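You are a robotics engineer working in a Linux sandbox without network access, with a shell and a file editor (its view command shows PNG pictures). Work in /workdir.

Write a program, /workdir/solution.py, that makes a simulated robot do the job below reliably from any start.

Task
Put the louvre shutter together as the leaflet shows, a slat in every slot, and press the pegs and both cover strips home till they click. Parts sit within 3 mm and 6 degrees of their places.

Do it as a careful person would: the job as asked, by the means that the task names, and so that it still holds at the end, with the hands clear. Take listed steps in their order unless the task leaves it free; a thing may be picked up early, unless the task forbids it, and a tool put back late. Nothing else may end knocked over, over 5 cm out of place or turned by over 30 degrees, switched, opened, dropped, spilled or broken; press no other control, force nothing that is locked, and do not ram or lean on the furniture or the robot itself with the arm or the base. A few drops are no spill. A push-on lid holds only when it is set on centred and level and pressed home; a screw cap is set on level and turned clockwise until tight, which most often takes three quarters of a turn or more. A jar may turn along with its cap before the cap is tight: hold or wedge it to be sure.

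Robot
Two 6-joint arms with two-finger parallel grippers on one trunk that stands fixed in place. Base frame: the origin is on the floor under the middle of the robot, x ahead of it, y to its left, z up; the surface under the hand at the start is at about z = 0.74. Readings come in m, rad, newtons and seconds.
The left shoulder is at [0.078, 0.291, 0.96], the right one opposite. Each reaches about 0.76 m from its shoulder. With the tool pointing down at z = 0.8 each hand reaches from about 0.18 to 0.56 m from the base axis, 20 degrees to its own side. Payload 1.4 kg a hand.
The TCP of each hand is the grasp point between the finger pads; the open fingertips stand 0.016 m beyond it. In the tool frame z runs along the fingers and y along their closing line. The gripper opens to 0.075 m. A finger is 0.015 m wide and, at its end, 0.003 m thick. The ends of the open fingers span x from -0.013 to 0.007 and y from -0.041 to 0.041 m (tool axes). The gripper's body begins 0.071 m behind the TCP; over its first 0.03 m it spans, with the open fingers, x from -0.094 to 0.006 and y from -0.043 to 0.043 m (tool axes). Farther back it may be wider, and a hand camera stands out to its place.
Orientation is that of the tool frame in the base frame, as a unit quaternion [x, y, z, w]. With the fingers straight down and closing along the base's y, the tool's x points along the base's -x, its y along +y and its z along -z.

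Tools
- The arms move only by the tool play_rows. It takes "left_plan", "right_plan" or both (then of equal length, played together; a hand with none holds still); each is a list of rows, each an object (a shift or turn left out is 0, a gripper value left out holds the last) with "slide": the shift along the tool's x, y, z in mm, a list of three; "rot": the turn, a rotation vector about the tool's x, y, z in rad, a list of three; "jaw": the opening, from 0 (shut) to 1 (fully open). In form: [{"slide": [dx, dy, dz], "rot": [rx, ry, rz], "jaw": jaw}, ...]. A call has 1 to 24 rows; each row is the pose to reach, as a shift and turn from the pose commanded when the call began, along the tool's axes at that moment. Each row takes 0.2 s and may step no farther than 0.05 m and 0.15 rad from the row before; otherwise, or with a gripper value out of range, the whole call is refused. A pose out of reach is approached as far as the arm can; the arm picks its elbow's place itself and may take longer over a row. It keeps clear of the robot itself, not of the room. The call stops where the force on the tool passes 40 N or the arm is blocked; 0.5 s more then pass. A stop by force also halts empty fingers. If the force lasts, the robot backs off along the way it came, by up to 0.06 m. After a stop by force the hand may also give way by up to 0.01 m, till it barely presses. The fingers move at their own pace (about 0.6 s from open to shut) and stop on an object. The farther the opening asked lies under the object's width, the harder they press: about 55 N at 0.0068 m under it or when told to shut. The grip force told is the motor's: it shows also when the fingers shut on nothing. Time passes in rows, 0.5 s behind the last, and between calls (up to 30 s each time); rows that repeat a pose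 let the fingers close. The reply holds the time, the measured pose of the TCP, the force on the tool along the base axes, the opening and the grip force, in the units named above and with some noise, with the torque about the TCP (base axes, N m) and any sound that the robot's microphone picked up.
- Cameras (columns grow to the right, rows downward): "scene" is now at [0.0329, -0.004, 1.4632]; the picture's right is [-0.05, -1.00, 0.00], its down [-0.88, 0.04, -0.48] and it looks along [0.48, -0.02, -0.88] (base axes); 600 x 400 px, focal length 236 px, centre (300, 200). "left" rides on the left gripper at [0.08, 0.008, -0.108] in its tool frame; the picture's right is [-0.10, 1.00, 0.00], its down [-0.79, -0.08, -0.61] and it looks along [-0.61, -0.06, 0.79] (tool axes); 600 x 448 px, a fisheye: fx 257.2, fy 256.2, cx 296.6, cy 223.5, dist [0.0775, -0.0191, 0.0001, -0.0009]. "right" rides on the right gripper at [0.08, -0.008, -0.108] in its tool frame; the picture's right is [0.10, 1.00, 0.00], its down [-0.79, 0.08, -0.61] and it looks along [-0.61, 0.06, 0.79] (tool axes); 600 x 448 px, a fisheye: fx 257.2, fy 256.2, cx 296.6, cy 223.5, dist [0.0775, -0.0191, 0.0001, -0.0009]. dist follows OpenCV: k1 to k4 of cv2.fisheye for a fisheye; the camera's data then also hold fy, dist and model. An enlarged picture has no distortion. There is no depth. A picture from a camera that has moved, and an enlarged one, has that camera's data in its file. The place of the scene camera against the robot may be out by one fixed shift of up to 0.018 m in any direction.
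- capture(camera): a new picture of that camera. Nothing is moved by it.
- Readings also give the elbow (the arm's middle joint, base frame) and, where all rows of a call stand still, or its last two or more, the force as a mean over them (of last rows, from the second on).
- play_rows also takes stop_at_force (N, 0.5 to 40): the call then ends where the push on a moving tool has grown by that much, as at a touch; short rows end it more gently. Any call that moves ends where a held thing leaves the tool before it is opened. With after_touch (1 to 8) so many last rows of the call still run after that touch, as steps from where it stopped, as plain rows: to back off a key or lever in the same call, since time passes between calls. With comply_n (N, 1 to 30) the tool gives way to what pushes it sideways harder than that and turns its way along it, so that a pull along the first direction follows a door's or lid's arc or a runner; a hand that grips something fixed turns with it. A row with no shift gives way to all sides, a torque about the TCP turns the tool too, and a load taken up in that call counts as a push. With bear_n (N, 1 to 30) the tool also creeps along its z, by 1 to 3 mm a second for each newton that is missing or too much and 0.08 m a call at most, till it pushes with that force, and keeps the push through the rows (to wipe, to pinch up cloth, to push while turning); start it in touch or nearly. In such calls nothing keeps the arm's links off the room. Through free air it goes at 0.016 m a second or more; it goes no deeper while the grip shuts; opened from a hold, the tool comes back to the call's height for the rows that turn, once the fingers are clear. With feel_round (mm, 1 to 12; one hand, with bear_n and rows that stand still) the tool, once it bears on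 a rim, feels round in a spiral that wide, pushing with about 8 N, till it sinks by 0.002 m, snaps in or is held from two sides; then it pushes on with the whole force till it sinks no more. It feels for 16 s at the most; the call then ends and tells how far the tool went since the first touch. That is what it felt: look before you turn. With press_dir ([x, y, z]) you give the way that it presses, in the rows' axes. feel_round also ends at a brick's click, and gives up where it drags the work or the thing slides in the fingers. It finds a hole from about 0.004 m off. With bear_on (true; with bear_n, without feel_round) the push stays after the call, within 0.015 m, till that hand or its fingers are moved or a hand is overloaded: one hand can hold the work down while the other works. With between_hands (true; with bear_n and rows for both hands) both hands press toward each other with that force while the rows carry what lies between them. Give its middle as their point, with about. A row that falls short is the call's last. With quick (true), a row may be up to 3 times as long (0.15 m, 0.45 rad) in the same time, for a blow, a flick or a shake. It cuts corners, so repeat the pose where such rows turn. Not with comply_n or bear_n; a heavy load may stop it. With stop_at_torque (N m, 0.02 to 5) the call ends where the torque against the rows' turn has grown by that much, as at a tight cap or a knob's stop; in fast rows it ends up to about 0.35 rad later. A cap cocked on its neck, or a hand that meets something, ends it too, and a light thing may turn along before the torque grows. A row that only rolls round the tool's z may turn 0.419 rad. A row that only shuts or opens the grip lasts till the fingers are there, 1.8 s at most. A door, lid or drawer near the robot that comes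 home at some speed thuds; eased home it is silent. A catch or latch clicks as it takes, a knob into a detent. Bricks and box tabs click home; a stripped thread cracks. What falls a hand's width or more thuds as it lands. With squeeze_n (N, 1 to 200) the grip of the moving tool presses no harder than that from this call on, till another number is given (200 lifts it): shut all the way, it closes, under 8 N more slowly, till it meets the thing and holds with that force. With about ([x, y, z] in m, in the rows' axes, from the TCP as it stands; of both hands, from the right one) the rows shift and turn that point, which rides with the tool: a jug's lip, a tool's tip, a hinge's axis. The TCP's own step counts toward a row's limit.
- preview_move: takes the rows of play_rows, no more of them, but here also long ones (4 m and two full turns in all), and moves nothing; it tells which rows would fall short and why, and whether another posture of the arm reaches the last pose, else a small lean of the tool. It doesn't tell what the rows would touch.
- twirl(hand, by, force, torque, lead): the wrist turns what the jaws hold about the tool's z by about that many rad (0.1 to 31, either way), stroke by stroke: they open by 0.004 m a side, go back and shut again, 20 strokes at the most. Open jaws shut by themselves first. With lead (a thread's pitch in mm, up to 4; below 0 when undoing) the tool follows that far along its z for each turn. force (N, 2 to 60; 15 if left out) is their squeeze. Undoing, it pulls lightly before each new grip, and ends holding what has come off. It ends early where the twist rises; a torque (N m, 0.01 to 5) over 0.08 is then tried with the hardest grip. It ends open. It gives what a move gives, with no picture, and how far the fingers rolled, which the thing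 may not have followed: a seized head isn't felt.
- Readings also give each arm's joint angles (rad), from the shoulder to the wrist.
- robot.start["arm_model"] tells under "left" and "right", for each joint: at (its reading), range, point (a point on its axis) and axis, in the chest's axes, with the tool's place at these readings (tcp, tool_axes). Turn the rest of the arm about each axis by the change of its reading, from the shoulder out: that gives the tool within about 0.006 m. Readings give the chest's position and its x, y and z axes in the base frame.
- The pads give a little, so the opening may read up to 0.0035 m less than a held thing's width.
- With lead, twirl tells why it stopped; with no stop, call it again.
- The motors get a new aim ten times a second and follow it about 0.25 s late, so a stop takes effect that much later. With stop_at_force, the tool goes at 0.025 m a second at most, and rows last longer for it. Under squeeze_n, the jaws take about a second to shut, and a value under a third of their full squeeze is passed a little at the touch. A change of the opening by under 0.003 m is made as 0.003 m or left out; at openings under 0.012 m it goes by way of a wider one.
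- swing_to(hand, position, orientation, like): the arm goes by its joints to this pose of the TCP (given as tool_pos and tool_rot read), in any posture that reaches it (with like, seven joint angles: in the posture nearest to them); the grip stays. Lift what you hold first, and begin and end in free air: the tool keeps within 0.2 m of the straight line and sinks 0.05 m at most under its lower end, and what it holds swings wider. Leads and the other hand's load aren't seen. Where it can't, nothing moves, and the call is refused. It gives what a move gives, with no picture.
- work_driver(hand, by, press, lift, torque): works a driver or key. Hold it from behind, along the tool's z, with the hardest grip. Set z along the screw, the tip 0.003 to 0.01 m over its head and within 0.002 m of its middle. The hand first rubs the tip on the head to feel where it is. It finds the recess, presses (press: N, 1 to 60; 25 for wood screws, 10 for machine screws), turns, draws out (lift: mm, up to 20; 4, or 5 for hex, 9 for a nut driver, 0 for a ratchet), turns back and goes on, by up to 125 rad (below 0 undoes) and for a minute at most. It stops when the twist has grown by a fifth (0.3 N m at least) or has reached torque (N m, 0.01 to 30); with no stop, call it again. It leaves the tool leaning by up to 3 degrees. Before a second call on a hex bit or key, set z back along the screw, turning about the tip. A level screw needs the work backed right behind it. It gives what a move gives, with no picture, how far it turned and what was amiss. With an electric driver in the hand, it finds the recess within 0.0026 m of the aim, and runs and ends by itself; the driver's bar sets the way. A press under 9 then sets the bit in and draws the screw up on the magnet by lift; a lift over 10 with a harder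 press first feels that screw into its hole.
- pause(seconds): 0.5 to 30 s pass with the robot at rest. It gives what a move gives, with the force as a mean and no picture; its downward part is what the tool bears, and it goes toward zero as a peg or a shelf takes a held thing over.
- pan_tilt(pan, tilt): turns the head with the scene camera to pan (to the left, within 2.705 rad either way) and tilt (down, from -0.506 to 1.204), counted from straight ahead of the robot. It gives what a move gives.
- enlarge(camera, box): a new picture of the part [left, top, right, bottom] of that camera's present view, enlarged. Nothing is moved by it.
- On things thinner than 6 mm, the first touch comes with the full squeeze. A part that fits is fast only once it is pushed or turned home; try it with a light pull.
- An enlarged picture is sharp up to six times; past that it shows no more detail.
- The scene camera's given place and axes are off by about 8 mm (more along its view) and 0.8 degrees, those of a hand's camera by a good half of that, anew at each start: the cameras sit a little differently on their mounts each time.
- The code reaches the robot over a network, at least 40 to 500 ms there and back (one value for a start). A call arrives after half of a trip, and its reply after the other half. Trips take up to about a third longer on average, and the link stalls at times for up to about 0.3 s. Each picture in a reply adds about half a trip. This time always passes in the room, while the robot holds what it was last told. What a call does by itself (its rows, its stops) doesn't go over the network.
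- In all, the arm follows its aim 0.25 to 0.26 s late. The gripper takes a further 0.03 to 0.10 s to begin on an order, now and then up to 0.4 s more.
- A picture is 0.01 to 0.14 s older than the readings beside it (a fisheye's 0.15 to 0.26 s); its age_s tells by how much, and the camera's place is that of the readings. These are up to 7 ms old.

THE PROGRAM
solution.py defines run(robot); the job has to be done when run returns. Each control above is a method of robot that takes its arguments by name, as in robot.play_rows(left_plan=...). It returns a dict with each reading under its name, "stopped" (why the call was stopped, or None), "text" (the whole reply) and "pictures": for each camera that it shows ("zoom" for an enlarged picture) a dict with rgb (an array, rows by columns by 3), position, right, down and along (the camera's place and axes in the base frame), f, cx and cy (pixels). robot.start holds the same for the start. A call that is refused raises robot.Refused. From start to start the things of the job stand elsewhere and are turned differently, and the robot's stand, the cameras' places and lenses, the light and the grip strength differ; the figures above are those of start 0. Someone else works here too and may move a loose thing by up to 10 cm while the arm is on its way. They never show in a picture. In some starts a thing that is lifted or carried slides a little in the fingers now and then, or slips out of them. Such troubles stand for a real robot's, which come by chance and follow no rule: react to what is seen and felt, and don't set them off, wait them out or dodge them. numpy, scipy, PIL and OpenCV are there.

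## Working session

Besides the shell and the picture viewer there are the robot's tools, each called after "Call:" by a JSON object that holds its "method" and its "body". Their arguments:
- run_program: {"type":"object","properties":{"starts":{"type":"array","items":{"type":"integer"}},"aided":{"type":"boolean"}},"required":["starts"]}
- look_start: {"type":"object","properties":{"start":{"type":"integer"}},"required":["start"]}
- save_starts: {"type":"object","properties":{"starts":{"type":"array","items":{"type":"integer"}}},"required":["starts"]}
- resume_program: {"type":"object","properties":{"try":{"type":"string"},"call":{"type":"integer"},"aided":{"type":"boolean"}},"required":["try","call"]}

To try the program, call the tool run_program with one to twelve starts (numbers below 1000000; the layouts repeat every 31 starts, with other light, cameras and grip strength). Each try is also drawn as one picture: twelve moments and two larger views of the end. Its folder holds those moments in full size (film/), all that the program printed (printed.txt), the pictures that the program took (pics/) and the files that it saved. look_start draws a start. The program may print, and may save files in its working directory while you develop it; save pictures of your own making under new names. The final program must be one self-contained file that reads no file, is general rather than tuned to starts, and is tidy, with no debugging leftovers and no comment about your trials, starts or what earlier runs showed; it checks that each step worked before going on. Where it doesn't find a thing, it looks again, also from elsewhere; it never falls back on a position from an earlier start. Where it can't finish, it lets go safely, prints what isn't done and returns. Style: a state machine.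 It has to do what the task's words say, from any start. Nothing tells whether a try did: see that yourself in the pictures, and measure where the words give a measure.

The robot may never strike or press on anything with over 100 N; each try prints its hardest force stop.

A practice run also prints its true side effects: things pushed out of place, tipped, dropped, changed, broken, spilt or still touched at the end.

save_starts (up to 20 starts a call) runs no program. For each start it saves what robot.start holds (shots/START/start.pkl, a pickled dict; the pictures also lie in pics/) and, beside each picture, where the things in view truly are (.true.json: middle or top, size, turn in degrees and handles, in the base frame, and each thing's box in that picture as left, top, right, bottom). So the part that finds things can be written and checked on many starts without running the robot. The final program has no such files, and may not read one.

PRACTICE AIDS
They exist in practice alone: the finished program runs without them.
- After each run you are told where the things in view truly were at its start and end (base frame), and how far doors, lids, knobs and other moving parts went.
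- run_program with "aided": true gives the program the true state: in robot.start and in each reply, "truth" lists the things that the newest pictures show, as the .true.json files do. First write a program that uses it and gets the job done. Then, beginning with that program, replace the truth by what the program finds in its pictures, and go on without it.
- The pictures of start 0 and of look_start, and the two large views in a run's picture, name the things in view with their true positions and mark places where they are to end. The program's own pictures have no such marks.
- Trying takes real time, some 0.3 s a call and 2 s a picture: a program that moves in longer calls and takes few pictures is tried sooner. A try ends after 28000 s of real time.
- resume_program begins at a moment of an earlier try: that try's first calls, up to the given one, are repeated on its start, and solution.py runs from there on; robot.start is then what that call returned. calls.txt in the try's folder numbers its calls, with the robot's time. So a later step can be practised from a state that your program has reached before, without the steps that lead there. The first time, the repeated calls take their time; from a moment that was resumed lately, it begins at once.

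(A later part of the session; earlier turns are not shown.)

```bash
cd /workdir; cat src/g_survey.py
```

```text
# ---------------------------------------------------------------- the survey

BAR_Z = TABLE + 16 * MM
ROUGH = on_plane(4 * MM, 0.03)
FLAT = on_plane(3 * MM, 0.08)
LIES = {'slat': [turn(x=roll) for roll in (np.pi / 2, 0.9, -0.9, 0)],
        'strip': [turn(x=roll) for roll in (0, 0.65, -0.65)],
        'peg': [turn(y=pitch * np.pi / 2) for pitch in (1, -1, 0.7, -0.7, 0)]}
# A part's colour against that of the bench: the least and the most green, and the least red for that green.
SHADES = {'slat': (1.05, 3.0, 1.0), 'strip': (0.9, 1.7, 1.25), 'peg': (0.2, 0.9, 1.25)}
Lie = collections.namedtuple('Lie', 'votes score quarters guess')


class Survey:
    """Confirms the parts that are known and searches for the others, with the scene camera or with a hand's.

    What a hand's camera finds lying about, the pictures of a survey with the scene camera have to witness.
    """

    def __init__(self, cell, hand=None, witness=None):
        self.cell, self.kit, self.hand = cell, cell.kit, hand
        if hand:
            self.views = self.tiles = [cell.hand_view(hand)]
            cell.see_all(self.views[0], [part for part in self.kit.layout() if part.shape.pieces])
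        else:
            overview = cell.scene_view()
            self.tiles = [cell.scene_view([(x, y, BAR_Z) for x in (0.2, 0.86) for y in span])
                          for span in ((-0.1, 0.52), (-0.64, -0.02))]
            self.views = self.tiles + [overview]
            self.confirm()
            self.find_stiles()
            self.confirm_joints()
        self.green = bench_colour(self.views)
        self.find_stiles()
        self.find_rails()
        for bar in self.kit.bars:
            if not hand and not bar.seat and bar.last is not None:
                self.find_rolled(bar)
        self.find_holder()
        self.find_row(self.kit.rack, (0, 1, 0))
        self.find_row(self.kit.trestle, LIGHT_ON_DARK)
        self.find_row(self.kit.trestle, LIGHT_ON_DARK, count=1)
        for part in self.kit.missing():
            if not part.bulky and not part.found:
                self.find_fallen(part, witness)
        for view in self.views:
            view.past = True

    def bench(self):
        return Bench(self.views, [apply(T, block(part.shape.half)) for part, T in self.kit.layout().items()])

    def view_of(self, T):
        """The picture that has a pose farthest from its rim."""
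        return min(self.tiles, key=lambda view: np.abs(view.project(T[:3, 3]) / view.size - 0.5).max())

    def close_view(self, part):
        points = apply(part.world(), block(part.shape.half + 15 * MM))
        return self.views[0] if self.hand else self.cell.scene_view(points)

    def see(self, part, least=0.5):
        if part.shape.pieces:
            return self.cell.see(self.view_of(part.world()), part, least)
        return self.see_row(part, self.kit.carried_by(part), least - 0.05)

    def see_row(self, stand, witnesses, least):
        """Looks for a rack by some of the parts in it; any others, and those that are not seen there, are lost."""
        fits = [self.cell.fit(self.view_of(part.world()), part) for part in witnesses[::3] + witnesses[-1:]]
        SEEN.append('row:' + ','.join(f'{fit.score:.2f}/{fit.count}' for fit in fits))  #dbg
        if fits and np.average([fit.score for fit in fits], weights=[fit.count + 1 for fit in fits]) < least:
            return False
        for part in self.kit.carried_by(stand):
            if part not in witnesses or self.see(part, 0.4) is False:
                self.kit.lose(part)
        return True

    def confirm(self):
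        """A stray that is wanted now is searched for afresh; the frame counts as seen if most of its bars are."""
        wanted = next((seat.name for seat in self.kit.seats if not seat.done), None)
        for part in self.kit.carried_by(None):
            if part.found and part.seat:
                view = self.cell.frame_view()
                self.kit.shove()
                self.cell.find_frame(view)
                seen = [self.cell.see(view, bar, widely=bar is part) for bar in self.kit.bars if bar.bearer() is part]
                part.found = seen[0] or seen.count(True) > seen.count(False)
            elif part.found:
                part.shoved(on_plane(2 * MM, 0.01))
                part.found = not (part.astray and part.name == wanted) and self.see(part)
        for bar in self.kit.bars:
            if not bar.found:
                bar.lie(0)

    def confirm_joints(self):
        """Till the pegs are in, a bar that is not where it was put may have slipped in its joint or out of it."""
        kit, first = self.kit, self.kit.stiles[0]
        joints = [seat for seat in reversed(kit.frame_seats[1:]) if seat.part and seat.part.parent is first]
        if not joints or not first.found or any(seat.part for seat in kit.peg_seats):
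            return
        view, free = self.cell.frame_view(), not any(hand.held for hand in self.cell.hands)
        for seat in joints:
            bar, believed = seat.part, Guess(first, seat.part.world(), SHOVED)
            if not self.cell.see(view, bar, widely=False):
                bar.found = False
                merit, guess = max(((self.merit(bar, guess, view), guess) for guess in self.in_seat(seat)),
                                   key=lambda pair: pair[0])
                bar.found = True
                bar.suppose(guess if merit > 0.55 else believed)
                self.cell.see(view, bar, widely=False)
                if free:
                    seat.done, seat.mends = False, 0
                if free and merit <= 0.55 and (bar in kit.stiles or not kit.frame_seats[-1].part):
                    seat.vacate()
                    kit.lose(bar)

    def rectangles(self, z, colour, half, count, **more):
        """Poses of likely tops of things at height z that are not part of a bar that is known."""
        known = [(T, part.shape.half) for part, T in self.kit.layout().items() if part in self.kit.bars]
        found = find_bars(top_view(self.views, z), colour, 2 * half[0], 2 * half[1], count, **more)
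        return [flat(x, y, z, yaw) for _, x, y, yaw in found
                if all(box_distance(np.array([x, y, BAR_Z]), *box) > 0 for box in known)]

    def best_of(self, part, poses, least):
        """Puts a part at the pose that fits the picture best."""
        fits = []
        for T in poses:
            part.place(None, T, ROUGH)
            fits.append((self.cell.fit(self.view_of(part.world()), part).score, T))
            if fits[-1][0] > 0.85:
                break
        score, T = max(fits, key=lambda fit: fit[0], default=(0, part.world()))
        part.place(None, T, ROUGH)
        part.found = score > least and self.see(part, least)
        return part.found

    def end_notch(self, view, T, side):
        """How much more the top is marked at the last slot's notch than at the other end."""
        patch = np.array([(x, -side * y, 16) for x in np.linspace(-3, 3, 5) for y in (12, 14, 16)]) * MM
        marks = []
        for x in (SLOT_X[-1], -SLOT_X[-1]):
            notch, face = (sample(view.rgb[..., 1], view.project(apply(T, patch + (x, side * y, 0)))[None])
                           for y in (0, 20 * MM))
            marks.append(np.abs(notch / np.median(face) - 1).mean())
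        return marks[0] - marks[1]

    def find_stiles(self):
        """The first stile that is found corrects the camera, so the search for the second begins anew."""
        missing = [stile for stile in self.kit.stiles if not stile.found]
        tops = self.rectangles(BAR_Z + 16 * MM, LIGHT_ON_DARK, missing[0].shape.half, 5) if missing else ()
        if any(self.is_stile(T @ shift(z=-16 * MM), missing) for T in tops):
            self.find_stiles()

    def is_stile(self, T, missing):
        """The two stiles are mirror images; they differ in the end at which the last slot comes out."""
        probe, fits = missing[0], []
        for flip in (np.eye(4), HALF_TURN):
            probe.place(None, T @ flip, ROUGH)
            fits.append((self.cell.fit(self.view_of(T), probe).score, probe.world()))
        T = max(fits, key=lambda fit: fit[0])[1]
        if not self.best_of(probe, [T @ shift(x * MM) for x in (0, 12, -12, 24, -24)], 0.55):
            return False
        view = self.close_view(probe)
        self.cell.see(view, probe)
        probe.found = self.end_notch(view, probe.world(), 1 if probe is self.kit.stiles[0] else -1) > 0
        return probe.found or (len(missing) > 1 and self.best_of(missing[1], [probe.world() @ HALF_TURN], 0.55))

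    def find_rails(self):
        missing = [rail for rail in self.kit.rails if not rail.found]
        poses = self.rectangles(BAR_Z + 16 * MM, LIGHT_ON_DARK, (0.06, 0.018), 14) if missing else []
        for rail in missing:
            if self.best_of(rail, [T @ shift(z=-16 * MM) for T in poses], 0.6):
                poses = [T for T in poses if norm((T - rail.world())[:2, 3]) > 30 * MM]

    def rate_lie(self, bar, guess, quarters, view):
        """How many more edge points speak for a way that a bar may lie than against it, and that way as fitted."""
        bar.lie(quarters)
        bar.suppose(guess)
        fit = self.cell.fit(view, bar)
        T = guess.T @ from_twist(fit.offset)
        rests = -10 * MM < self.room(bar, T) < 8 * MM
        return Lie((self.explained(fit) - fit.count / 2) * rests, fit.score * rests, quarters, guess._replace(T=T))

    def lies(self, bar, height, seeds):
        """The ways that a bar may lie at the best place that the pictures show for it, at about some height."""
        half, faces = ((0.155, 0.017), range(4)) if bar in self.kit.stiles else ((0.06, 0.017), range(2))
        guesses = [Guess(None, T @ shift(x * MM, 0, -18 * MM), ANYHOW if height else ROUGH) for x in (0, 15, -15)
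                   for T in self.rectangles(BAR_Z + 18 * MM + height, LIGHT_ON_DARK, half, 8)]
        guesses = sum((self.refined(bar, guess) for guess in guesses), []) if height else guesses + seeds
        lies = [self.rate_lie(bar, guess, quarters, self.view_of(guess.T)) for guess in guesses for quarters in (0, 1)]
        if not lies:
            return []
        guess = max(lies, key=lambda lie: lie.votes).guess
        bar.suppose(guess)
        view = self.close_view(bar)
        return [self.rate_lie(bar, guess._replace(T=guess.T @ flip), quarters, view)
                for flip in (np.eye(4), HALF_TURN) for quarters in faces]

    def find_rolled(self, bar):
        """A bar that has been handled and is not plainly upright may lie on another face, or on other things."""
        seeds, bar.found = [Guess(None, bar.world(), ROUGH)] * bool(bar.found), False
        lies = [self.rate_lie(bar, guess, 0, self.close_view(bar)) for guess in seeds]
        for height in (0, 24 * MM):
            if not lies or max(lies, key=lambda lie: lie.votes).score < 0.8:
                lies += self.lies(bar, height, seeds)
        print('LIES', bar.name, [(round(lie.votes), round(float(lie.score), 2), lie.quarters, mm(lie.guess.T[:3, 3]).round().tolist(), round(float(yaw_of(lie.guess.T)), 2)) for lie in lies])  #dbg
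        lie = max(lies, key=lambda lie: lie.votes - 15 * (lie.guess.sigma is ANYHOW) - 8 * bool(lie.quarters),
                  default=None)
        bar.lie(0)
        if lie and lie.score > (0.7 if lie.quarters or lie.guess.sigma is ANYHOW else 0.55):
            bar.lie(lie.quarters)
            bar.suppose(lie.guess)
            bar.astray |= lie.guess.sigma is ANYHOW
            bar.found = self.cell.see(self.close_view(bar), bar, widely=False)

    def find_holder(self):
        """The holder is told from other blocks by the pegs that stand in it."""
        holder, pegs = self.kit.holder, self.kit.carried_by(self.kit.holder)
        if holder.found:
            return
        poses = self.rectangles(TABLE + 22 * MM, holder.shape.colour, holder.shape.half, 12)
        for T, flip in itertools.product(poses, (np.eye(4), HALF_TURN)[:1 + (0 < len(pegs) < 4)]):
            holder.place(None, T @ shift(z=-11 * MM) @ flip, ROUGH)
            holder.found = True
            if self.cell.fit(self.view_of(holder.world()), holder).score > 0.45:
                view = self.close_view(holder)
                if self.cell.see(view, holder) and self.standing(view, pegs):
                    return
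            holder.found = False

    def standing(self, view, pegs):
        return not pegs or np.mean([self.cell.fit(view, peg).score for peg in pegs]) > 0.4

    def find_row(self, stand, colour, count=None):
        """Finds a rack by the parts that lie side by side in it, or by a few of them and by its wood."""
        parts = self.kit.carried_by(stand)[:count]
        if stand.found or not parts:
            return
        wood = woodiness(top_view(self.views, TABLE + 5 * MM)) > 0
        floor = np.array([(x, y, 0) for x in np.linspace(-0.8, 0.8, 9) for y in np.linspace(-0.8, 0.8, 9)])
        offsets, half = np.array([part.T[1, 3] for part in parts]), parts[0].shape.half
        top = parts[0].T[2, 3] + half[2]
        for side in (1, -1):
            for T in self.rectangles(TABLE + stand.shape.half[2] + top, colour, half, 3, row=side * offsets):
                stand.place(None, T @ shift(z=-top) @ turn(z=np.pi * (side < 0)), on_plane(2.5 * MM, 0.015))
                wooden = wood[cells(apply(stand.world(), floor * stand.shape.half))].mean() > 0.7
                stand.found = True
                stand.found = wooden and self.see_row(stand, parts, 0.65 if count or self.hand else 0.45)
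                if stand.found:
                    return

    def in_seat(self, seat):
        """Guesses at a part that is some way into a seat."""
        sigma = on_plane(4 * MM, 0.04) if seat in self.kit.frame_seats else np.array([2.5, 2.5, 3.5, 20, 20, 20]) * MM
        return [Guess(seat.host, self.kit.seat_pose(seat) @ seat.outside(out) @ seat.turn, sigma)
                for out in np.arange(0, seat.depth - 5 * MM, 8 * MM)]

    def on_stand(self, part):
        """Guesses at a part that stands at a free place of its stand."""
        stand, places = self.kit.stocks[part.name]
        return [Guess(stand, stand.world() @ T, np.array([2, 2, 2, 30, 30, 30]) * MM) for T in places
                if all(norm((T - other.T)[:3, 3]) > 14 * MM for other in self.kit.carried_by(stand) if other.found)]

    def lying(self, part):
        """Guesses at a part wherever the picture shows its like: flat on the bench, or anyhow on other things."""
        long, wide, thin = np.sort(part.shape.half)[::-1]
        guesses = []
        for height in np.array([0, 22, 44]) * MM + 8 * MM * (part.name == 'strip'):
            found = find_bars(top_view(self.views, TABLE + 2 * thin + height), part.shape.colour, 2 * long, 2 * wide,
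                              6, least=0.1, within=(self.hand.tool()[:2, 3], 0.2))
            for (_, x, y, yaw), lie in itertools.product(found, LIES[part.name]):
                level = not height and np.abs(lie[2, :2]).max() > 0.999
                guesses.append(Guess(None, flat(x, y, TABLE + thin + height, yaw) @ lie, FLAT if level else ANYHOW))
        return guesses

    def refined(self, part, guess):
        """A guess let drift to where it fits best, and one nearer the camera if it then cuts into something."""
        view = self.view_of(guess.T)
        for _ in range(1 + 2 * (guess.sigma is ANYHOW)):
            part.suppose(guess)
            sight = unit(guess.T[:3, 3] - view.camera.world()[:3, 3]) * (guess.sigma is ANYHOW)
            self.cell.belief.loosen({part: np.r_[12 * MM * sight, 0, 0, 0]})
            guess = guess._replace(T=guess.T @ from_twist(self.cell.fit(view, part).offset))
        nearer = [shift(*-step * MM * sight) @ guess.T for step in range(0, 16, 2)]
        free = next((T for T in nearer if self.room(part, T) > -2 * MM), nearer[0])
        return [guess] + [guess._replace(T=free)] * (free is not nearer[0])

    def room(self, part, T):
        """How far a part at some pose is from the bench and from the parts that are known."""
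        points = apply(T, np.vstack([part.shape.hull(), part.shape.rim()]))
        return min(points[:, 2].min() - TABLE, *(box_distance(points, U, other.shape.half).min()
                                                 for other, U in self.kit.layout().items() if other.shape.pieces))

    def likelihood(self, fit):
        """How likely a part lies loose where it was fitted: by its colour, its room and where it was last."""
        part, T = fit.body, fit.view.camera.world() @ fit.start @ from_twist(fit.offset)
        half, (darkest, lightest, red) = part.shape.half, SHADES[part.name]
        inside = apply(T, fit.edges[:, 0] * np.where(half < half.max(), 0.45, 0.9))
        r, g, _ = (sample(fit.view.rgb, fit.view.project(inside)[None])[0] / self.green).T
        coloured = np.mean((darkest < g) & (g < lightest) & (r > red * g))
        rests = np.interp(self.room(part, T) / MM, (-10, -3, 14, 28), (0.5, 1, 1, 0.5))
        near = np.exp(-(norm((T[:3, 3] - part.last)[:2]) / 0.15) ** 2) if part.origin else 1
        return min(0.2 + coloured, 1) * rests * (0.75 + 0.25 * near)

    def explained(self, fit):
        """How many edge points a fit explains that no known part does."""
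        view = fit.view
        if view.known is None:
            known = [self.cell.outline(view, p).project(np.zeros(6))[:2] for p in self.kit.layout() if p.shape.pieces]
            view.known = [np.vstack(both) for both in zip(np.zeros((2, 0, 2)), *known)]
        pixels, normals, _ = fit.project(fit.offset)
        near = norm(pixels[:, None] - view.known[0]) < 2.2 * MM * view.focal[0] / norm(fit.start[:3, 3])
        return fit.score * min(1.3 * (~(near & (normals @ view.known[1].T > 0.9)).any(1)).sum(), fit.count)

    def merit(self, part, guess, *views):
        """How well a guess suits some pictures, from 0 to 1; with a second one, it has to suit both as it is."""
        part.suppose(guess._replace(sigma=guess.sigma / len(views) ** 2))
        fits = [self.cell.fit(view, part) for view in views]
        merit = sum(map(self.explained, fits)) / (sum(fit.count for fit in fits) + 8)
        if guess.parent is None and fits[0].count:
            merit *= self.likelihood(fits[0]) - 0.05 * (guess.sigma is ANYHOW)
        return merit

    def find_fallen(self, part, witness):
        """Searches for a small part on its stand and in the next seat, and from close by also where it may lie."""
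        seat = next(seat for seat in self.kit.seats if seat.name == part.name and not seat.part)
        guesses = self.on_stand(part) + self.in_seat(seat) * bool(seat.host.seat)
        guesses += self.lying(part) if self.hand else []
        guesses.sort(key=lambda guess: -self.merit(part, guess, self.view_of(guess.T)))
        guesses, rated = guesses[:12 if self.hand else 3], []
        for guess in sum(([guess] if guess.parent else self.refined(part, guess) for guess in guesses), []):
            part.suppose(guess)
            views = [self.views[0], witness.view_of(guess.T)] if self.hand else [self.close_view(part)]
            rated.append((self.merit(part, guess, *views), guess, views))
        print('FALLEN', part.name, bool(self.hand), [(round(float(m), 2), getattr(g.parent, 'name', 0), mm(g.T[:3, 3]).round().tolist(), g.T[2, :3].round(1).tolist()) for m, g, _ in sorted(rated, key=lambda e: -e[0])[:6]])  #dbg
        merit, guess, views = max(rated, key=lambda entry: entry[0], default=(0, None, []))
        if merit > 0.6:
            part.suppose(guess._replace(sigma=guess.sigma / len(views)))
            if [self.cell.see(view, part, widely=False) for view in views][0]:
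                return self.kit.recover(part, seat)
        part.place(None, shift(*part.last), ROUGH)
```

```bash
cd /workdir; sed -n 255,282p src/h_plan.py; sed -n 40,103p src/d_search.py; awk '/=== 34/,/=== 293/' runs/041_start71/out.txt | cut -c1-170 | head -150
```

```text
        for hand in self.cell.hands:
            first = self.taking(hand, part, layout[part], layout).min(0)
            last = self.placing(hand, part, site @ seat.local, seat).min(0)
            there = np.minimum(there, self.spot_costs(hand, part, spots, part.grasps.held, first))
            onward = np.minimum(onward, self.spot_costs(hand, part, spots, part.grasps.taken, last + part.grasps.cost))
        cost, moves = there + np.minimum(onward, 12) + 0.015 / room, []
        for k in np.argsort(cost)[:8]:
            move = self.transfer(part, layout, spots[k]) if np.isfinite(cost[k]) else None
            moves.append(move and dearer(move, min(onward[k], 12) + 0.015 / room[k]))
        return cheapest(moves)

    def spot_costs(self, hand, part, spots, tools, costs):
        """For many spots, the cost of the best of the few cheapest grasps, by reach alone."""
        few = np.argsort(costs + np.abs(part.grasps.roll))[:60]
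        poses = spots[:, None, None] @ part.grasps.turns[:, None] @ tools[few]
        return (self.rate(hand, poses, shift(z=30 * MM) @ poses, 0.13) + costs[few]).min((1, 2))

    def delivery(self, layout, site, seat, parts=None):
        target = site @ self.kit.planned(seat)
        return cheapest([self.transfer(part, layout, target, seat) for part in parts or self.kit.suiting(seat)
                         if part in layout and not part.seat])

    def laying_back(self, hand):
        """The pose, where it came from or near there, at which a hand can lay down what it holds."""
        part, (stand, T) = hand.held, hand.held.origin
        origin, layout = stand.world() @ T if stand else T, self.kit.layout(part)
        if part not in self.kit.bars:
            return origin
    """Above 0 for wood, below 0 for the green that covers most of a top view's middle."""
    tint = (image[..., 0] - image[..., 1]) / (image[..., 0] + image[..., 1] + 20)
    return tint - np.percentile(np.append(tint[MIDDLE & image.any(-1)], 0), 30) - 0.055


def bench_colour(views):
    image = top_view(views, TABLE)
    green = MIDDLE & (woodiness(image) < 0) & (image[..., 1] > 1.15 * image[..., 2])
    return np.median(image[green], 0) * views[0].level if green.any() else np.full(3, 100.0)


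def find_bars(image, colour, length, width, count, row=(0,), least=0.4, within=((0, 0), 2.0)):
    """The best places (merit, x, y, yaw) in a top view for a wooden rectangle, or for a row of them side by side."""
    side = int(np.hypot(*GRID_SIZE))
    value, wood = image @ np.float32(colour), np.clip(woodiness(image) * 30, -1, 1)
    layers = np.dstack([cv2.Sobel(value, -1, 1, 0) / 80, cv2.Sobel(value, -1, 0, 1) / 80, wood])
    long, wide = round(length / CELL), max(1, round(width / CELL))
    found = []
    for yaw in np.linspace(0, np.pi, round(0.6 * long) + 10, endpoint=False):
        back = np.c_[rot((0, 0, yaw))[:2, :2], np.zeros(2)]
        back[:, 2] = np.array(GRID_SIZE) / 2 - back[:, :2] @ (side / 2, side / 2)
        turned = cv2.warpAffine(cv2.transform(layers, rot((0, 0, -yaw))), back, (side, side),
                                flags=cv2.INTER_LINEAR | cv2.WARP_INVERSE_MAP)
        along, across, wood = cv2.split(np.clip(turned, -1, 1))
        along, across = cv2.blur(along, (1, wide)), cv2.blur(across, (long, 1))
        merit = 3 * cv2.blur(wood, (long, wide)) - 3
        for sign in (1, -1):
            merit += np.roll(cv2.dilate(sign * across, np.ones((3, 1))), sign * wide // 2, 0)
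            merit += 0.7 * np.roll(cv2.dilate(sign * along, np.ones((1, 5))), sign * long // 2, 1)
        merit = cv2.GaussianBlur(sum(np.roll(merit, -round(y / CELL), 0) for y in row) / len(row) / 3.4, (0, 0), 0.8)
        for v, u in np.argwhere((merit > least) & (merit >= cv2.dilate(merit, np.ones((9, 9))))):
            found.append((merit[v, u], *(GRID_ORIGIN + CELL * (back @ (u, v, 1))), yaw))
    found, best = np.array(sorted(found, reverse=True)).reshape(-1, 4), []
    found = found[norm(found[:, 1:3] - within[0]) < within[1]]
    while len(found) and len(best) < count:
        best.append(found[0])
        local = (found[:, 1:3] - found[0, 1:3]) @ rot((0, 0, found[0, 3]))[:2, :2]
        found = found[(np.abs(local[:, 0]) > length / 2) | (np.abs(local[:, 1]) > max(0.8 * width, 18 * MM))]
    return best


class Bench:
    """A map of the bench without the kit: its free top, and what stands on it or beside it."""
    WALL_GAP = 25 * MM

    def __init__(self, views, known):
        image = cv2.GaussianBlur(top_view(views, TABLE), (0, 0), 0.8)
        green = np.uint8((woodiness(image) < 0) & (image[..., 1] > 1.15 * image[..., 2]))
        green = cv2.morphologyEx(cv2.morphologyEx(green, cv2.MORPH_CLOSE, disc(4 * MM)), cv2.MORPH_OPEN, disc(4 * MM))
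        x, y = GRID[..., 0], GRID[..., 1]
        rows = np.abs(y[:, 0] + 0.05) < 0.3
        self.front = np.percentile(np.where(green, x, 9).min(1)[rows], 30)
        columns = (x[0] > self.front + 0.02) & (x[0] < 0.9)
        self.left_edge = np.percentile(np.where(green, y, -9).max(0)[columns], 75)
        eye, hidden = views[0].camera.world()[:3, 3], np.zeros_like(green)
        for points in known:
            cv2.fillConvexPoly(hidden, outline(eye + (points - eye) * ((TABLE - eye[2]) / (points - eye)[:, 2:])), 1)
        on_top = (x > self.front) & (y < self.left_edge)
        other = np.uint8(on_top & ((green | cv2.dilate(hidden, disc(6 * MM))) == 0))
        other = cv2.morphologyEx(other, cv2.MORPH_OPEN, disc(6 * MM))
        tall = cv2.dilate(cv2.morphologyEx(other, cv2.MORPH_OPEN, disc(0.05)), disc(0.03)) & other
        tall = (tall > 0) & (x > 0.55) | (y > self.left_edge + self.WALL_GAP)
        self.to_low, self.to_tall, self.room = (CELL * cv2.distanceTransform(np.uint8(~taken), cv2.DIST_L2, 5)
                                                for taken in (other > 0, tall, (other > 0) | ~on_top))
=== 34 t=103.2 wall=316 seat 1 left rail insert 1.7 roll 0.0 taken [40. -0.  8.] lean [-0.25  0.  ]
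37 l look rail:0.84/189/3.6
39 l look rail:0.89/183/0.5
40 l at grasp [0.9 0.8 0.5 1.8 2.2 1.6] F [-0.1 -0.5  0.8] w 48.0
44 l look held rail:0.83/153/1.1 stile:0.94/267/0.8
brace 0.8 [-25.2   4.5  32. ]
   FRAME FOUND [ 17.1 -52.1   0.    2.5  -3.4  57.9] 0.004988944320974234 0.6609795904936088
46 r look wider0.00>0.01 stile:0.00/442/0.2 wider0.00>0.66 stile:0.84/368/0.0
49 r braced [ 0.9 -7.4 20.  36.4 -2.1  2.8] F [ 1.   0.4 18.7] w 0.0
   FRAME FOUND [ 13.1 -36.6   0.7  -0.7   1.  -11.3] 0.014282756514645145 0.850925369594708
52 l look rail:0.79/156/0.0 wider0.01>0.02 stile:0.01/249/0.3 wider0.01>0.85 rail:0.86/128/0.0 stile:0.94/290/0.0
53 r look rail:0.68/124/1.1 stile:0.81/283/1.4
53 l ready [  0.2 -18.8   0.7  -0.   -2.5   0.1] F [ 0.  -0.8 11.2] w 35.4
54 l look rail:0.85/129/0.0 stile:0.94/289/0.1
55 r look rail:0.67/122/0.1 stile:0.82/283/0.3
57 l look rail:0.57/131/0.1 stile:0.93/289/1.3
58 r look rail:0.29/126/0.9 stile:0.83/288/0.8 wider0.83>0.84
58 l square -5.1 10.5 F [-1.2 -2.2 14.2] w 35.4
60 l look rail:0.45/131/0.1 stile:0.95/288/0.4
61 r look rail:0.15/127/0.5 stile:0.83/287/0.3 wider0.83>0.83
61 l square -3.8 12.2 F [-2.5 -1.9 14.6] w 35.4
63 l look rail:0.42/131/0.1 stile:0.94/288/0.3
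64 r look rail:0.15/127/0.4 stile:0.83/290/0.2 wider0.83>0.83
64 l square -2.8 13.4 F [-2.6 -1.3 13.5] w 35.4
66 l look rail:0.39/134/0.1 stile:0.95/288/0.3
67 r look rail:0.13/127/0.3 stile:0.83/292/0.1 wider0.83>0.83
67 l square -1.9 15.3 F [-3.3 -0.7 13.4] w 35.4
74 l look stile:0.90/343/1.8 rail:0.08/92/5.4 wider0.72>0.73
75 r look stile:0.83/380/2.3 wider0.11>0.20 rail:0.11/128/4.7 wider0.64>0.65
   seated rail -1.9 [-0.  0. -0.  0.  0.  0.]
Setback: the rail is not seen in its seat
LIES rail [(-8, 0.45, 0, [479.0, 66.0, 756.0], 0.05), (-9, 0.44, 0, [479.0, 66.0, 756.0], 0.05), (0, 0.0, 1, [476.0, 62.0, 756.0], 0.07), (-9, 0.44, 0, [479.0, 66.0, 756.
77 SURVEY 119 s; missing ['rail'] wider0.63>0.64 stile:0.88/439/3.7 rail:0.05/173/6.3 stile:0.88/463/2.4 rail:0.89/256/0.7 peg holder:0.96/188/0.4 row:0.67/176,0.81/176,0
85 SEARCH [484.7  81.3 766. ]
   missing ['rail'] astray []
87 SEARCH [434.7  81.3 766. ]
   missing ['rail'] astray []
90 SEARCH [544.7  81.3 766. ]
   missing ['rail'] astray []
92 SEARCH [400. -80. 806.]
   missing [] astray []
=== 96 t=251.4 wall=708 seat 0 right stile lay 1.5 roll 0.0 taken [-30.   0.   8.] lean [0. 0.]
98 r look stile:0.78/263/0.5
100 r look stile:0.78/211/0.6
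101 r at grasp [ 0.4 -0.7 -0.1 -4.1 -0.1  1.1] F [ 0.2 -0.1  1.2] w 47.7
105 r look held wider0.71>0.73 stile:0.71/146/2.2
107 r laid [-0.3  1.7 -0.3 -7.8  1.3  0.2] F [-1.5 -0.6  4.7] w 35.7
111 r look stile:0.92/219/2.2
   inspect stile 0.0 0.0 0 0 0
=== 111 t=275.6 wall=760 seat 1 right rail insert 4.9 roll 0.0 taken [20. -0.  8.] lean [-0.48  0.  ]
113 r look rail:0.89/176/2.0
115 r look rail:0.92/175/0.9
116 r at grasp [ 0.5 -1.2  0.6 -2.5  5.   1. ] F [-2.3  1.   1.2] w 47.7
120 r look held wider0.62>0.62 rail:0.62/154/0.9 stile:0.87/98/3.6
brace inf [-54.5   5.   32. ]
123 r look rail:0.62/153/0.0 stile:0.89/58/0.6
123 r ready [0.1 6.  0.2 0.  2.4 0.1] F [-0.3 -1.5  7.1] w 35.4
125 r look rail:0.62/153/0.0 wider0.55>0.88 stile:0.88/52/1.2
125 r ready [0.2 6.6 0.3 0.1 4.  0.2] F [ 0.3 -0.2  7. ] w 35.4
127 r look rail:0.59/153/0.0 stile:0.85/43/0.5
127 r ready [0.2 7.4 0.4 0.1 4.  0.2] F [-0.1  0.3  7.4] w 35.4
129 r look rail:0.60/153/0.0 stile:0.86/41/0.3
129 r ready [0.3 7.6 0.4 0.2 4.  0.2] F [-1.8 -2.6  7.6] w 35.4
130 r slide 0.6 1 48.9 [-15.6  14.1 -29.3 -35.7 -71.1  17.3] F [ 1.  -0.6  9.6] w 35.4
131 r slide 1.9 5 51.7 [-15.4  13.8 -28.5 -35.9 -36.9  -6.7] F [-2.5 -1.7 11.6] w 35.4
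132 r slide 3.1 5 52.5 [-15.6  14.5 -28.8 -40.9 -32.2  -7.6] F [-2.5 -1.7 11.1] w 35.4
133 r slide 4.0 5 52.2 [-15.6  14.9 -28.6 -43.2 -25.5 -12.4] F [-0.7 -1.3 11.3] w 35.4
134 r look rail:0.64/153/0.0 stile:0.88/24/0.7
137 r look rail:0.58/153/0.3 stile:0.82/24/0.7
137 r ready [ 0.4 10.3  0.7  0.2  4.   0.2] F [0.6 0.  6.5] w 35.4
139 r look rail:0.61/153/0.1 stile:0.68/23/0.3
139 r ready [ 0.4 10.   0.6  0.3  4.   0.2] F [1.6 0.4 7.8] w 35.4
141 r look rail:0.57/153/0.0 stile:0.80/23/0.1
141 r ready [ 0.5 10.3  0.7  0.4  4.   0.1] F [0.4 0.4 6.4] w 35.4
143 r look rail:0.59/153/0.0 stile:0.84/22/0.4
143 r ready [ 0.5 10.1  0.6  0.4  4.   0.1] F [1.5 0.  7.3] w 35.4
144 r slide 0.6 1 54.9 [-15.6  16.2 -29.7 -46.2 -70.8  16.7] F [ 0.  -0.1  9.8] w 35.4
145 r slide 1.9 5 57.0 [-15.6  15.8 -29.2 -47.  -40.1  -6.2] F [-1.7 -0.6 11.8] w 35.4
146 r slide 3.1 5 57.0 [-15.4  15.6 -28.8 -44.8 -29.   -9.5] F [-2.1 -1.1 11.1] w 35.4
147 r slide 4.0 5 55.9 [-15.4  15.  -28.7 -39.  -22.8 -10.5] F [-0.8 -1.4 11.4] w 35.4
148 r slide 4.0 1 54.3 [-15.4  15.8 -28.9 -43.9 -30.4  -6.6] F [ 0.9  0.1 11.1] w 35.4
149 r slide 4.0 1 53.2 [-15.4  16.  -28.7 -47.5 -28.6  -4.9] F [ 0.3 -0.1 11.2] w 35.4
150 r slide 4.0 5 52.0 [-15.4  15.4 -28.7 -40.4 -22.4 -15.1] F [-1.  -1.4 11.8] w 35.4
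151 r slide 4.0 1 51.4 [-15.7  16.2 -29.3 -49.5 -31.6  -5.7] F [-0.3  0.2 10.7] w 35.4
152 r slide 4.0 5 49.5 [-15.2  15.5 -28.4 -41.3 -19.5 -16.4] F [-1.6 -2.4 10.7] w 35.4
153 r slide 4.0 1 46.9 [-15.5  15.3 -29.  -47.9 -29.7  -7.4] F [ 0.1  1.  11.5] w 35.4
154 r slide 4.0 1 45.5 [-15.5  15.7 -29.  -46.3 -28.9  -7.3] F [ 1.  -0.4 10.1] w 35.4
155 r slide 4.0 5 45.3 [-15.3  15.8 -28.5 -47.  -28.1 -15.1] F [-2.1 -0.4 13. ] w 35.4
156 r look rail:0.63/153/0.0 stile:0.88/48/1.1
159 r look rail:0.62/153/0.0 stile:0.83/37/0.6
159 r ready [ 0.4 11.6  0.9  0.4  4.   0.1] F [-0.3  0.5  6.8] w 35.4
161 r look rail:0.60/153/0.1 stile:0.83/34/0.3
161 r ready [ 0.4 11.2  0.8  0.5  4.   0.1] F [1.2 2.3 7. ] w 35.4
163 r look rail:0.60/153/0.0 stile:0.66/33/0.2
163 r ready [ 0.5 11.5  0.8  0.5  4.   0. ] F [0.1 0.9 5.5] w 35.4
165 r look rail:0.61/153/0.0 stile:0.69/29/0.4
165 r ready [ 0.5 11.4  0.7  0.6  4.  -0. ] F [0.4 0.8 6.7] w 35.4
166 r slide 0.6 1 51.9 [-15.5  16.9 -29.5 -52.8 -75.   20.4] F [-0.3  0.9  9.2] w 35.4
167 r slide 1.9 5 52.0 [-15.2  16.9 -28.6 -43.8 -33.9  -6.8] F [-1.6 -1.6 11. ] w 35.4
168 r slide 3.1 5 53.2 [-15.4  16.6 -28.9 -45.3 -41.9  -4.8] F [-0.3 -0.9 12. ] w 35.4
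169 r slide 4.0 5 52.2 [-15.4  17.2 -28.8 -51.2 -29.5  -5.1] F [-0.6 -1.  10.7] w 35.4
170 r slide 4.0 1 51.7 [-15.5  17.2 -28.9 -53.4 -30.6  -5.3] F [ 1.3  0.5 11.1] w 35.4
171 r slide 4.0 5 50.2 [-15.3  16.7 -28.6 -51.1 -24.1  -7.5] F [-1.4 -1.3 11.9] w 35.4
172 r slide 4.0 1 49.3 [-15.4  16.9 -28.8 -50.3 -28.2  -2. ] F [ 0.  -0.4 10.9] w 35.4
173 r slide 4.0 5 48.5 [-15.4  16.8 -28.8 -52.  -28.5  -6.3] F [-1.7 -1.  10.4] w 35.4
174 r slide 4.0 1 46.5 [-15.4  17.1 -28.7 -48.2 -26.1  -7.4] F [ 0.7  0.2 10.2] w 35.4
175 r slide 4.0 1 44.2 [-15.3  16.9 -28.5 -49.5 -25.5  -8.8] F [ 0.8 -0.1 10.2] w 35.4
176 r slide 4.0 1 43.7 [-15.2  17.  -28.6 -51.5 -30.9  -4.4] F [ 0.   0.2 10.3] w 35.4
177 r slide 4.0 5 43.0 [-15.1  16.4 -28.2 -45.7 -29.6 -14.4] F [-1.5 -1.1 11.5] w 35.4
178 r slide 4.0 1 42.3 [-15.2  17.5 -28.5 -48.9 -33.3  -2.4] F [0.3 0.2 9.1] w 35.4
179 r slide 4.0 5 40.5 [-15.2  17.  -28.4 -47.9 -29.6  -7.9] F [-1.4 -1.1 11.5] w 35.4
180 r look rail:0.61/153/0.0 stile:0.89/60/0.7
183 r look rail:0.59/153/0.1 stile:0.87/45/0.5
183 r ready [ 0.3 12.8  1.   0.6  4.  -0. ] F [0.1 0.  5.8] w 35.4
185 r look rail:0.60/153/0.0 stile:0.86/41/0.1
185 r ready [ 0.3 12.5  0.9  0.6  4.  -0. ] F [0.6 0.2 7.2] w 35.4
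187 r look rail:0.61/153/0.0 stile:0.85/37/0.1
187 r ready [ 0.4 12.3  0.9  0.7  4.  -0.1] F [-0.4  1.   6.5] w 35.4
189 r look rail:0.60/153/0.0 stile:0.64/35/0.3
189 r ready [ 0.4 12.7  0.9  0.7  4.  -0.1] F [1.  0.6 6. ] w 35.4
190 r slide 0.6 1 49.0 [-15.2  18.2 -28.9 -52.3 -75.6  15.6] F [0.8 1.3 9.2] w 35.4
191 r slide 1.9 5 50.8 [-15.1  18.2 -28.4 -42.5 -41.9  -2.4] F [-2.7 -1.3 10.7] w 35.4
192 r slide 3.1 5 52.0 [-15.2  18.  -28.6 -50.2 -33.5  -8.5] F [-2.4 -0.3 10.5] w 35.4
193 r slide 4.0 5 52.2 [-15.3  17.6 -28.7 -46.3 -37.6  -3.7] F [-0.9 -0.5 10.8] w 35.4
194 r look rail:0.61/153/0.0 stile:0.87/23/0.2
197 r look rail:0.62/153/0.2 stile:0.87/23/0.2
197 r ready [ 0.5 12.2  0.8  0.8  4.  -0.2] F [0.  0.4 6. ] w 35.4
199 r look rail:0.59/153/0.0 stile:0.70/23/0.4
199 r ready [ 0.7 12.7  0.9  0.9  4.  -0.2] F [1.2 0.5 5.8] w 35.4
201 r look rail:0.60/153/0.1 stile:0.83/23/0.4
201 r ready [ 0.6 11.9  0.8  0.9  4.  -0.2] F [0.8 0.1 6.8] w 35.4
203 r look rail:0.62/153/0.0 stile:0.72/23/0.2
203 r ready [ 0.7 12.5  0.9  1.   4.  -0.2] F [ 0.5 -0.1  5.7] w 35.4
204 r slide 0.6 1 55.7 [-15.2  18.2 -29.5 -54.1 -77.1  25.8] F [-0.1  0.1 10. ] w 35.4
205 r slide 1.9 5 58.1 [-15.2  17.6 -28.9 -54.7 -35.8  -1.5] F [-1.9 -0.6 11.7] w 35.4
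206 r slide 3.1 5 58.3 [-15.2  18.1 -28.9 -54.2 -29.7  -6.7] F [-1.5 -0.1 11.8] w 35.4
207 r slide 4.0 5 59.0 [-15.   17.2 -28.7 -49.1 -34.2  -7.8] F [-1.8 -1.5 10.4] w 35.4
208 r look rail:0.59/153/0.0 stile:0.00/0/0.0
211 r look rail:0.62/153/0.3 stile:1.00/12/0.4
211 r ready [ 0.6 10.3  0.7  1.   4.  -0.3] F [0.  0.8 5.8] w 35.4
213 r look rail:0.61/153/0.0 stile:0.99/12/0.1
213 r ready [ 0.7 11.5  0.8  1.1  4.  -0.3] F [0.6 0.5 6.4] w 35.4
215 r look rail:0.63/153/0.0 stile:0.98/17/0.2
215 r ready [ 0.7 11.3  0.8  1.1  4.  -0.4] F [0.4 0.1 7.1] w 35.4
217 r look rail:0.62/153/0.0 stile:0.99/17/0.1
217 r ready [ 0.6 11.7  0.8  1.2  4.  -0.4] F [1.2 0.6 4.9] w 35.4
218 r slide 0.6 1 58.5 [-15.3  18.1 -29.6 -54.1 -76.4  23.1] F [0.6 1.5 7.9] w 35.4
219 r slide 1.9 5 59.2 [-15.1  18.1 -28.7 -42.7 -33.2  -9.8] F [-1.9 -0.8 11. ] w 35.4
220 r slide 3.1 5 58.6 [-15.2  17.9 -28.9 -54.9 -32.2 -10.8] F [-1.8 -0.4 12.3] w 35.4
221 r slide 4.0 5 58.8 [-15.   17.8 -28.6 -52.4 -27.7 -11.6] F [-1.8 -0.8 10.4] w 35.4
```

```bash
cd /workdir; for s in 63 64 65 66 67 68 69 70 71 72 74; do echo "$s: $(tail -n 3 runs/041_start$s/out.txt | cut -c1-120 | tr '\n' '|')"; done
```

```text
63:    seated strip 1.8 [-0.2  0.1 -4.4 -0.  -1.4  0.4]|END [1, 1, 1, 1, 1, 1, 1, 1, 1, 1, 1, 1, 1, 1, 1, 1, 1, 0, 0]|wall calls/pics [3414. 1011.] cpu 174|
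64: The shutter is together.|END [1, 1, 1, 1, 1, 1, 1, 1, 1, 1, 1, 1, 1, 1, 1, 1, 1, 1, 1]|wall calls/pics [2877.  792.] cpu 125|
65: The shutter is together.|END [1, 1, 1, 1, 1, 1, 1, 1, 1, 1, 1, 1, 1, 1, 1, 1, 1, 1, 1]|wall calls/pics [3304.  825.] cpu 141|
66: The shutter is together.|END [1, 1, 1, 1, 1, 1, 1, 1, 1, 1, 1, 1, 1, 1, 1, 1, 1, 1, 1]|wall calls/pics [2614.  670.] cpu 113|
67: The shutter is together.|END [1, 1, 1, 1, 1, 1, 1, 1, 1, 1, 1, 1, 1, 1, 1, 1, 1, 1, 1]|wall calls/pics [3214.  810.] cpu 140|
68: The shutter is together.|END [1, 1, 1, 1, 1, 1, 1, 1, 1, 1, 1, 1, 1, 1, 1, 1, 1, 1, 1]|wall calls/pics [2575.  670.] cpu 143|
69: The shutter is together.|END [1, 1, 1, 1, 1, 1, 1, 1, 1, 1, 1, 1, 1, 1, 1, 1, 1, 1, 1]|wall calls/pics [2929.  832.] cpu 134|
70: The shutter is together.|END [1, 1, 1, 1, 1, 1, 1, 1, 1, 1, 1, 1, 1, 1, 1, 1, 1, 1, 1]|wall calls/pics [3268.  894.] cpu 133|
71:    seated slat 21.4 [  0.3   1.6  10.1  -0.5 -11.   17.1]|END [1, 1, 1, 1, 1, 1, 1, 1, 1, 1, 1, 1, 1, 1, 1, 1, 0, 0, 0]|wall calls/pics [3484.  941.] cpu 192|
72: The shutter is together.|END [1, 1, 1, 1, 1, 1, 1, 1, 1, 1, 1, 1, 1, 1, 1, 1, 1, 1, 1]|wall calls/pics [3025.  791.] cpu 120|
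74: The shutter is together.|END [1, 1, 1, 1, 1, 1, 1, 1, 1, 1, 1, 1, 1, 1, 1, 1, 1, 1, 1]|wall calls/pics [2955.  752.] cpu 131|
```

```bash
cd /workdir; grep -H -B1 -A1 'FRAME FOUND' runs/039*/out.txt runs/041*/out.txt | cut -c1-190 | grep -v '^--'; python3 dev/pic.py 041_start71:44 041_start71:46 041_start71:52 041_start71:115 041_start71:120 041_start71:123; sed -n 1,60p src/e_hand.py
```

```text
runs/039_start38/out.txt-683 l ready [ 2.   0.6 -1.1  0.9  0.6 -0.5] F [ 0.2  0.8 -0.5] w 24.9
runs/039_start38/out.txt:   FRAME FOUND [  1.3 -13.6   1.1   1.2  -1.5  -6.3] 0.6080520537807994 0.7525061596393483
runs/039_start38/out.txt-685 l look strip:0.94/50/0.1 wider0.18>0.53 stile:0.18/76/0.4 stile:0.80/64/0.2 rail:0.87/21/0.4 rail:0.99/43/0.1 wider0.61>0.75 strip:0.96/51/0.1 stile:0.96/75/0.4 
runs/039_start38/out.txt-=== 693 t=1275.0 wall=3349 seat 18 right strip tamp 0.5 roll 0 taken [ 0.5  0.2 21. ] lean [0. 0.]
runs/039_start38/out.txt:   FRAME FOUND [ -0.2 -12.7  -0.6  -1.1   1.4  -0.3] 0.6204809859335205 0.7798173060551329
runs/039_start38/out.txt-696 r look wider0.10>0.67 stile:0.10/126/5.1 wider0.29>0.68 stile:0.29/140/9.5 rail:0.96/80/0.3 rail:0.00/0/0.0 strip:0.00/0/0.0 wider0.62>0.78 stile:0.86/118/0.4 st
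runs/041_start71/out.txt-brace 0.8 [-25.2   4.5  32. ]
runs/041_start71/out.txt:   FRAME FOUND [ 17.1 -52.1   0.    2.5  -3.4  57.9] 0.004988944320974234 0.6609795904936088
runs/041_start71/out.txt-46 r look wider0.00>0.01 stile:0.00/442/0.2 wider0.00>0.66 stile:0.84/368/0.0
runs/041_start71/out.txt-49 r braced [ 0.9 -7.4 20.  36.4 -2.1  2.8] F [ 1.   0.4 18.7] w 0.0
runs/041_start71/out.txt:   FRAME FOUND [ 13.1 -36.6   0.7  -0.7   1.  -11.3] 0.014282756514645145 0.850925369594708
runs/041_start71/out.txt-52 l look rail:0.79/156/0.0 wider0.01>0.02 stile:0.01/249/0.3 wider0.01>0.85 rail:0.86/128/0.0 stile:0.94/290/0.0


# ---------------------------------------------------------------- the hands

def tool_down(yaw, position, pitch=0.0):
    """Fingers down, the camera toward the robot at yaw 0; a pitch above 0 lifts the camera."""
    return flat(*position, yaw) @ DOWN @ turn(y=pitch)


class Hand:
    """An arm with its gripper and camera; it takes true poses and works against its joints' friction."""
    FINGERS, PALM, LINKS = {s: finger_shape(s) for s in (-1, 1)}, palm_shape(), link_shapes()
    FRICTION = np.array([4.9, 7.5, 2.6, 3.5, 4.0, 3.1]) * MM
    FLEX = np.array([0.216, 0.054, 0.012, 0.025, 0.127, 0.07])
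    BACKLASH = np.array([2.1, 0, 0, 0, 0, 0]) * MM
    LEARNING = np.array([0.15, 0.15, 0.12, 0.15, 0.3, 0.3])
    MOST_YIELD, MOST_SWING = 0.18, 0.12

    def __init__(self, cell, name):
        self.cell, self.name, self.side = cell, name, SIDE[name]
        start = cell.robot.start
        self.aim = self.motors = self.motors_of(start)
        self.arm = ArmModel(cell.belief, self.side, self.aim)
        self.mount = inv(forward(self.side, self.aim)) @ camera_pose(start['pictures'][name])
        self.camera = Body(cell.belief, self.mount, np.array([5, 5, 5, 8, 8, 8]) * MM, self.arm)
        self.view = View(start['pictures'][name], self.camera)
        self.lag, self.drag, self.backlash = np.zeros((3, 6))
        self.calibrated, self.adrift, self.lessons, self.misses = False, False, 0, 0
        self.held = self.way_out = None
        self.rest = inverse(self.side, tool_down(0, (0.19, 0.3 * self.side, 1.0), -0.15))
        self.rest[0] = 0.0 if name == 'left' else -1.0
        self.read(start)

    def motors_of(self, reply):
        """The joint readings, refined by the finer reading of the tool's place."""
        q = np.delete(reply[self.name + '_joint angles'], 2)
        links = chain(self.side, q)
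        J = joint_twists(self.side, links, links[-1][:3, 3])[:3]
        return q + J.T @ np.linalg.solve(J @ J.T + 0.01 * np.eye(3), reply[self.name + '_tool_pos'] - links[-1][:3, 3])

    def sense(self, motors):
        """The links stay behind their motors by backlash, and by flex under the motors' torque."""
        self.backlash = np.clip(self.backlash + 0.8 * (motors - self.motors), -self.BACKLASH, self.BACKLASH)
        self.motors = motors
        self.arm.read(motors - self.FLEX * (self.aim - motors) - self.backlash)

    def read(self, reply):
        self.sense(self.motors_of(reply))
        self.width, self.force = reply[self.name + '_grip_width'], np.array(reply[self.name + '_force'])

    def tool(self):
        return self.arm.world()

    def span(self):
        """How thick the held part is between the pads."""
        return 2 * self.held.shape.half[np.abs(self.held.T[1, :3]).argmax()]

    def holds(self):
        return -3.5 * MM < self.width - self.span() < 2 * MM
```

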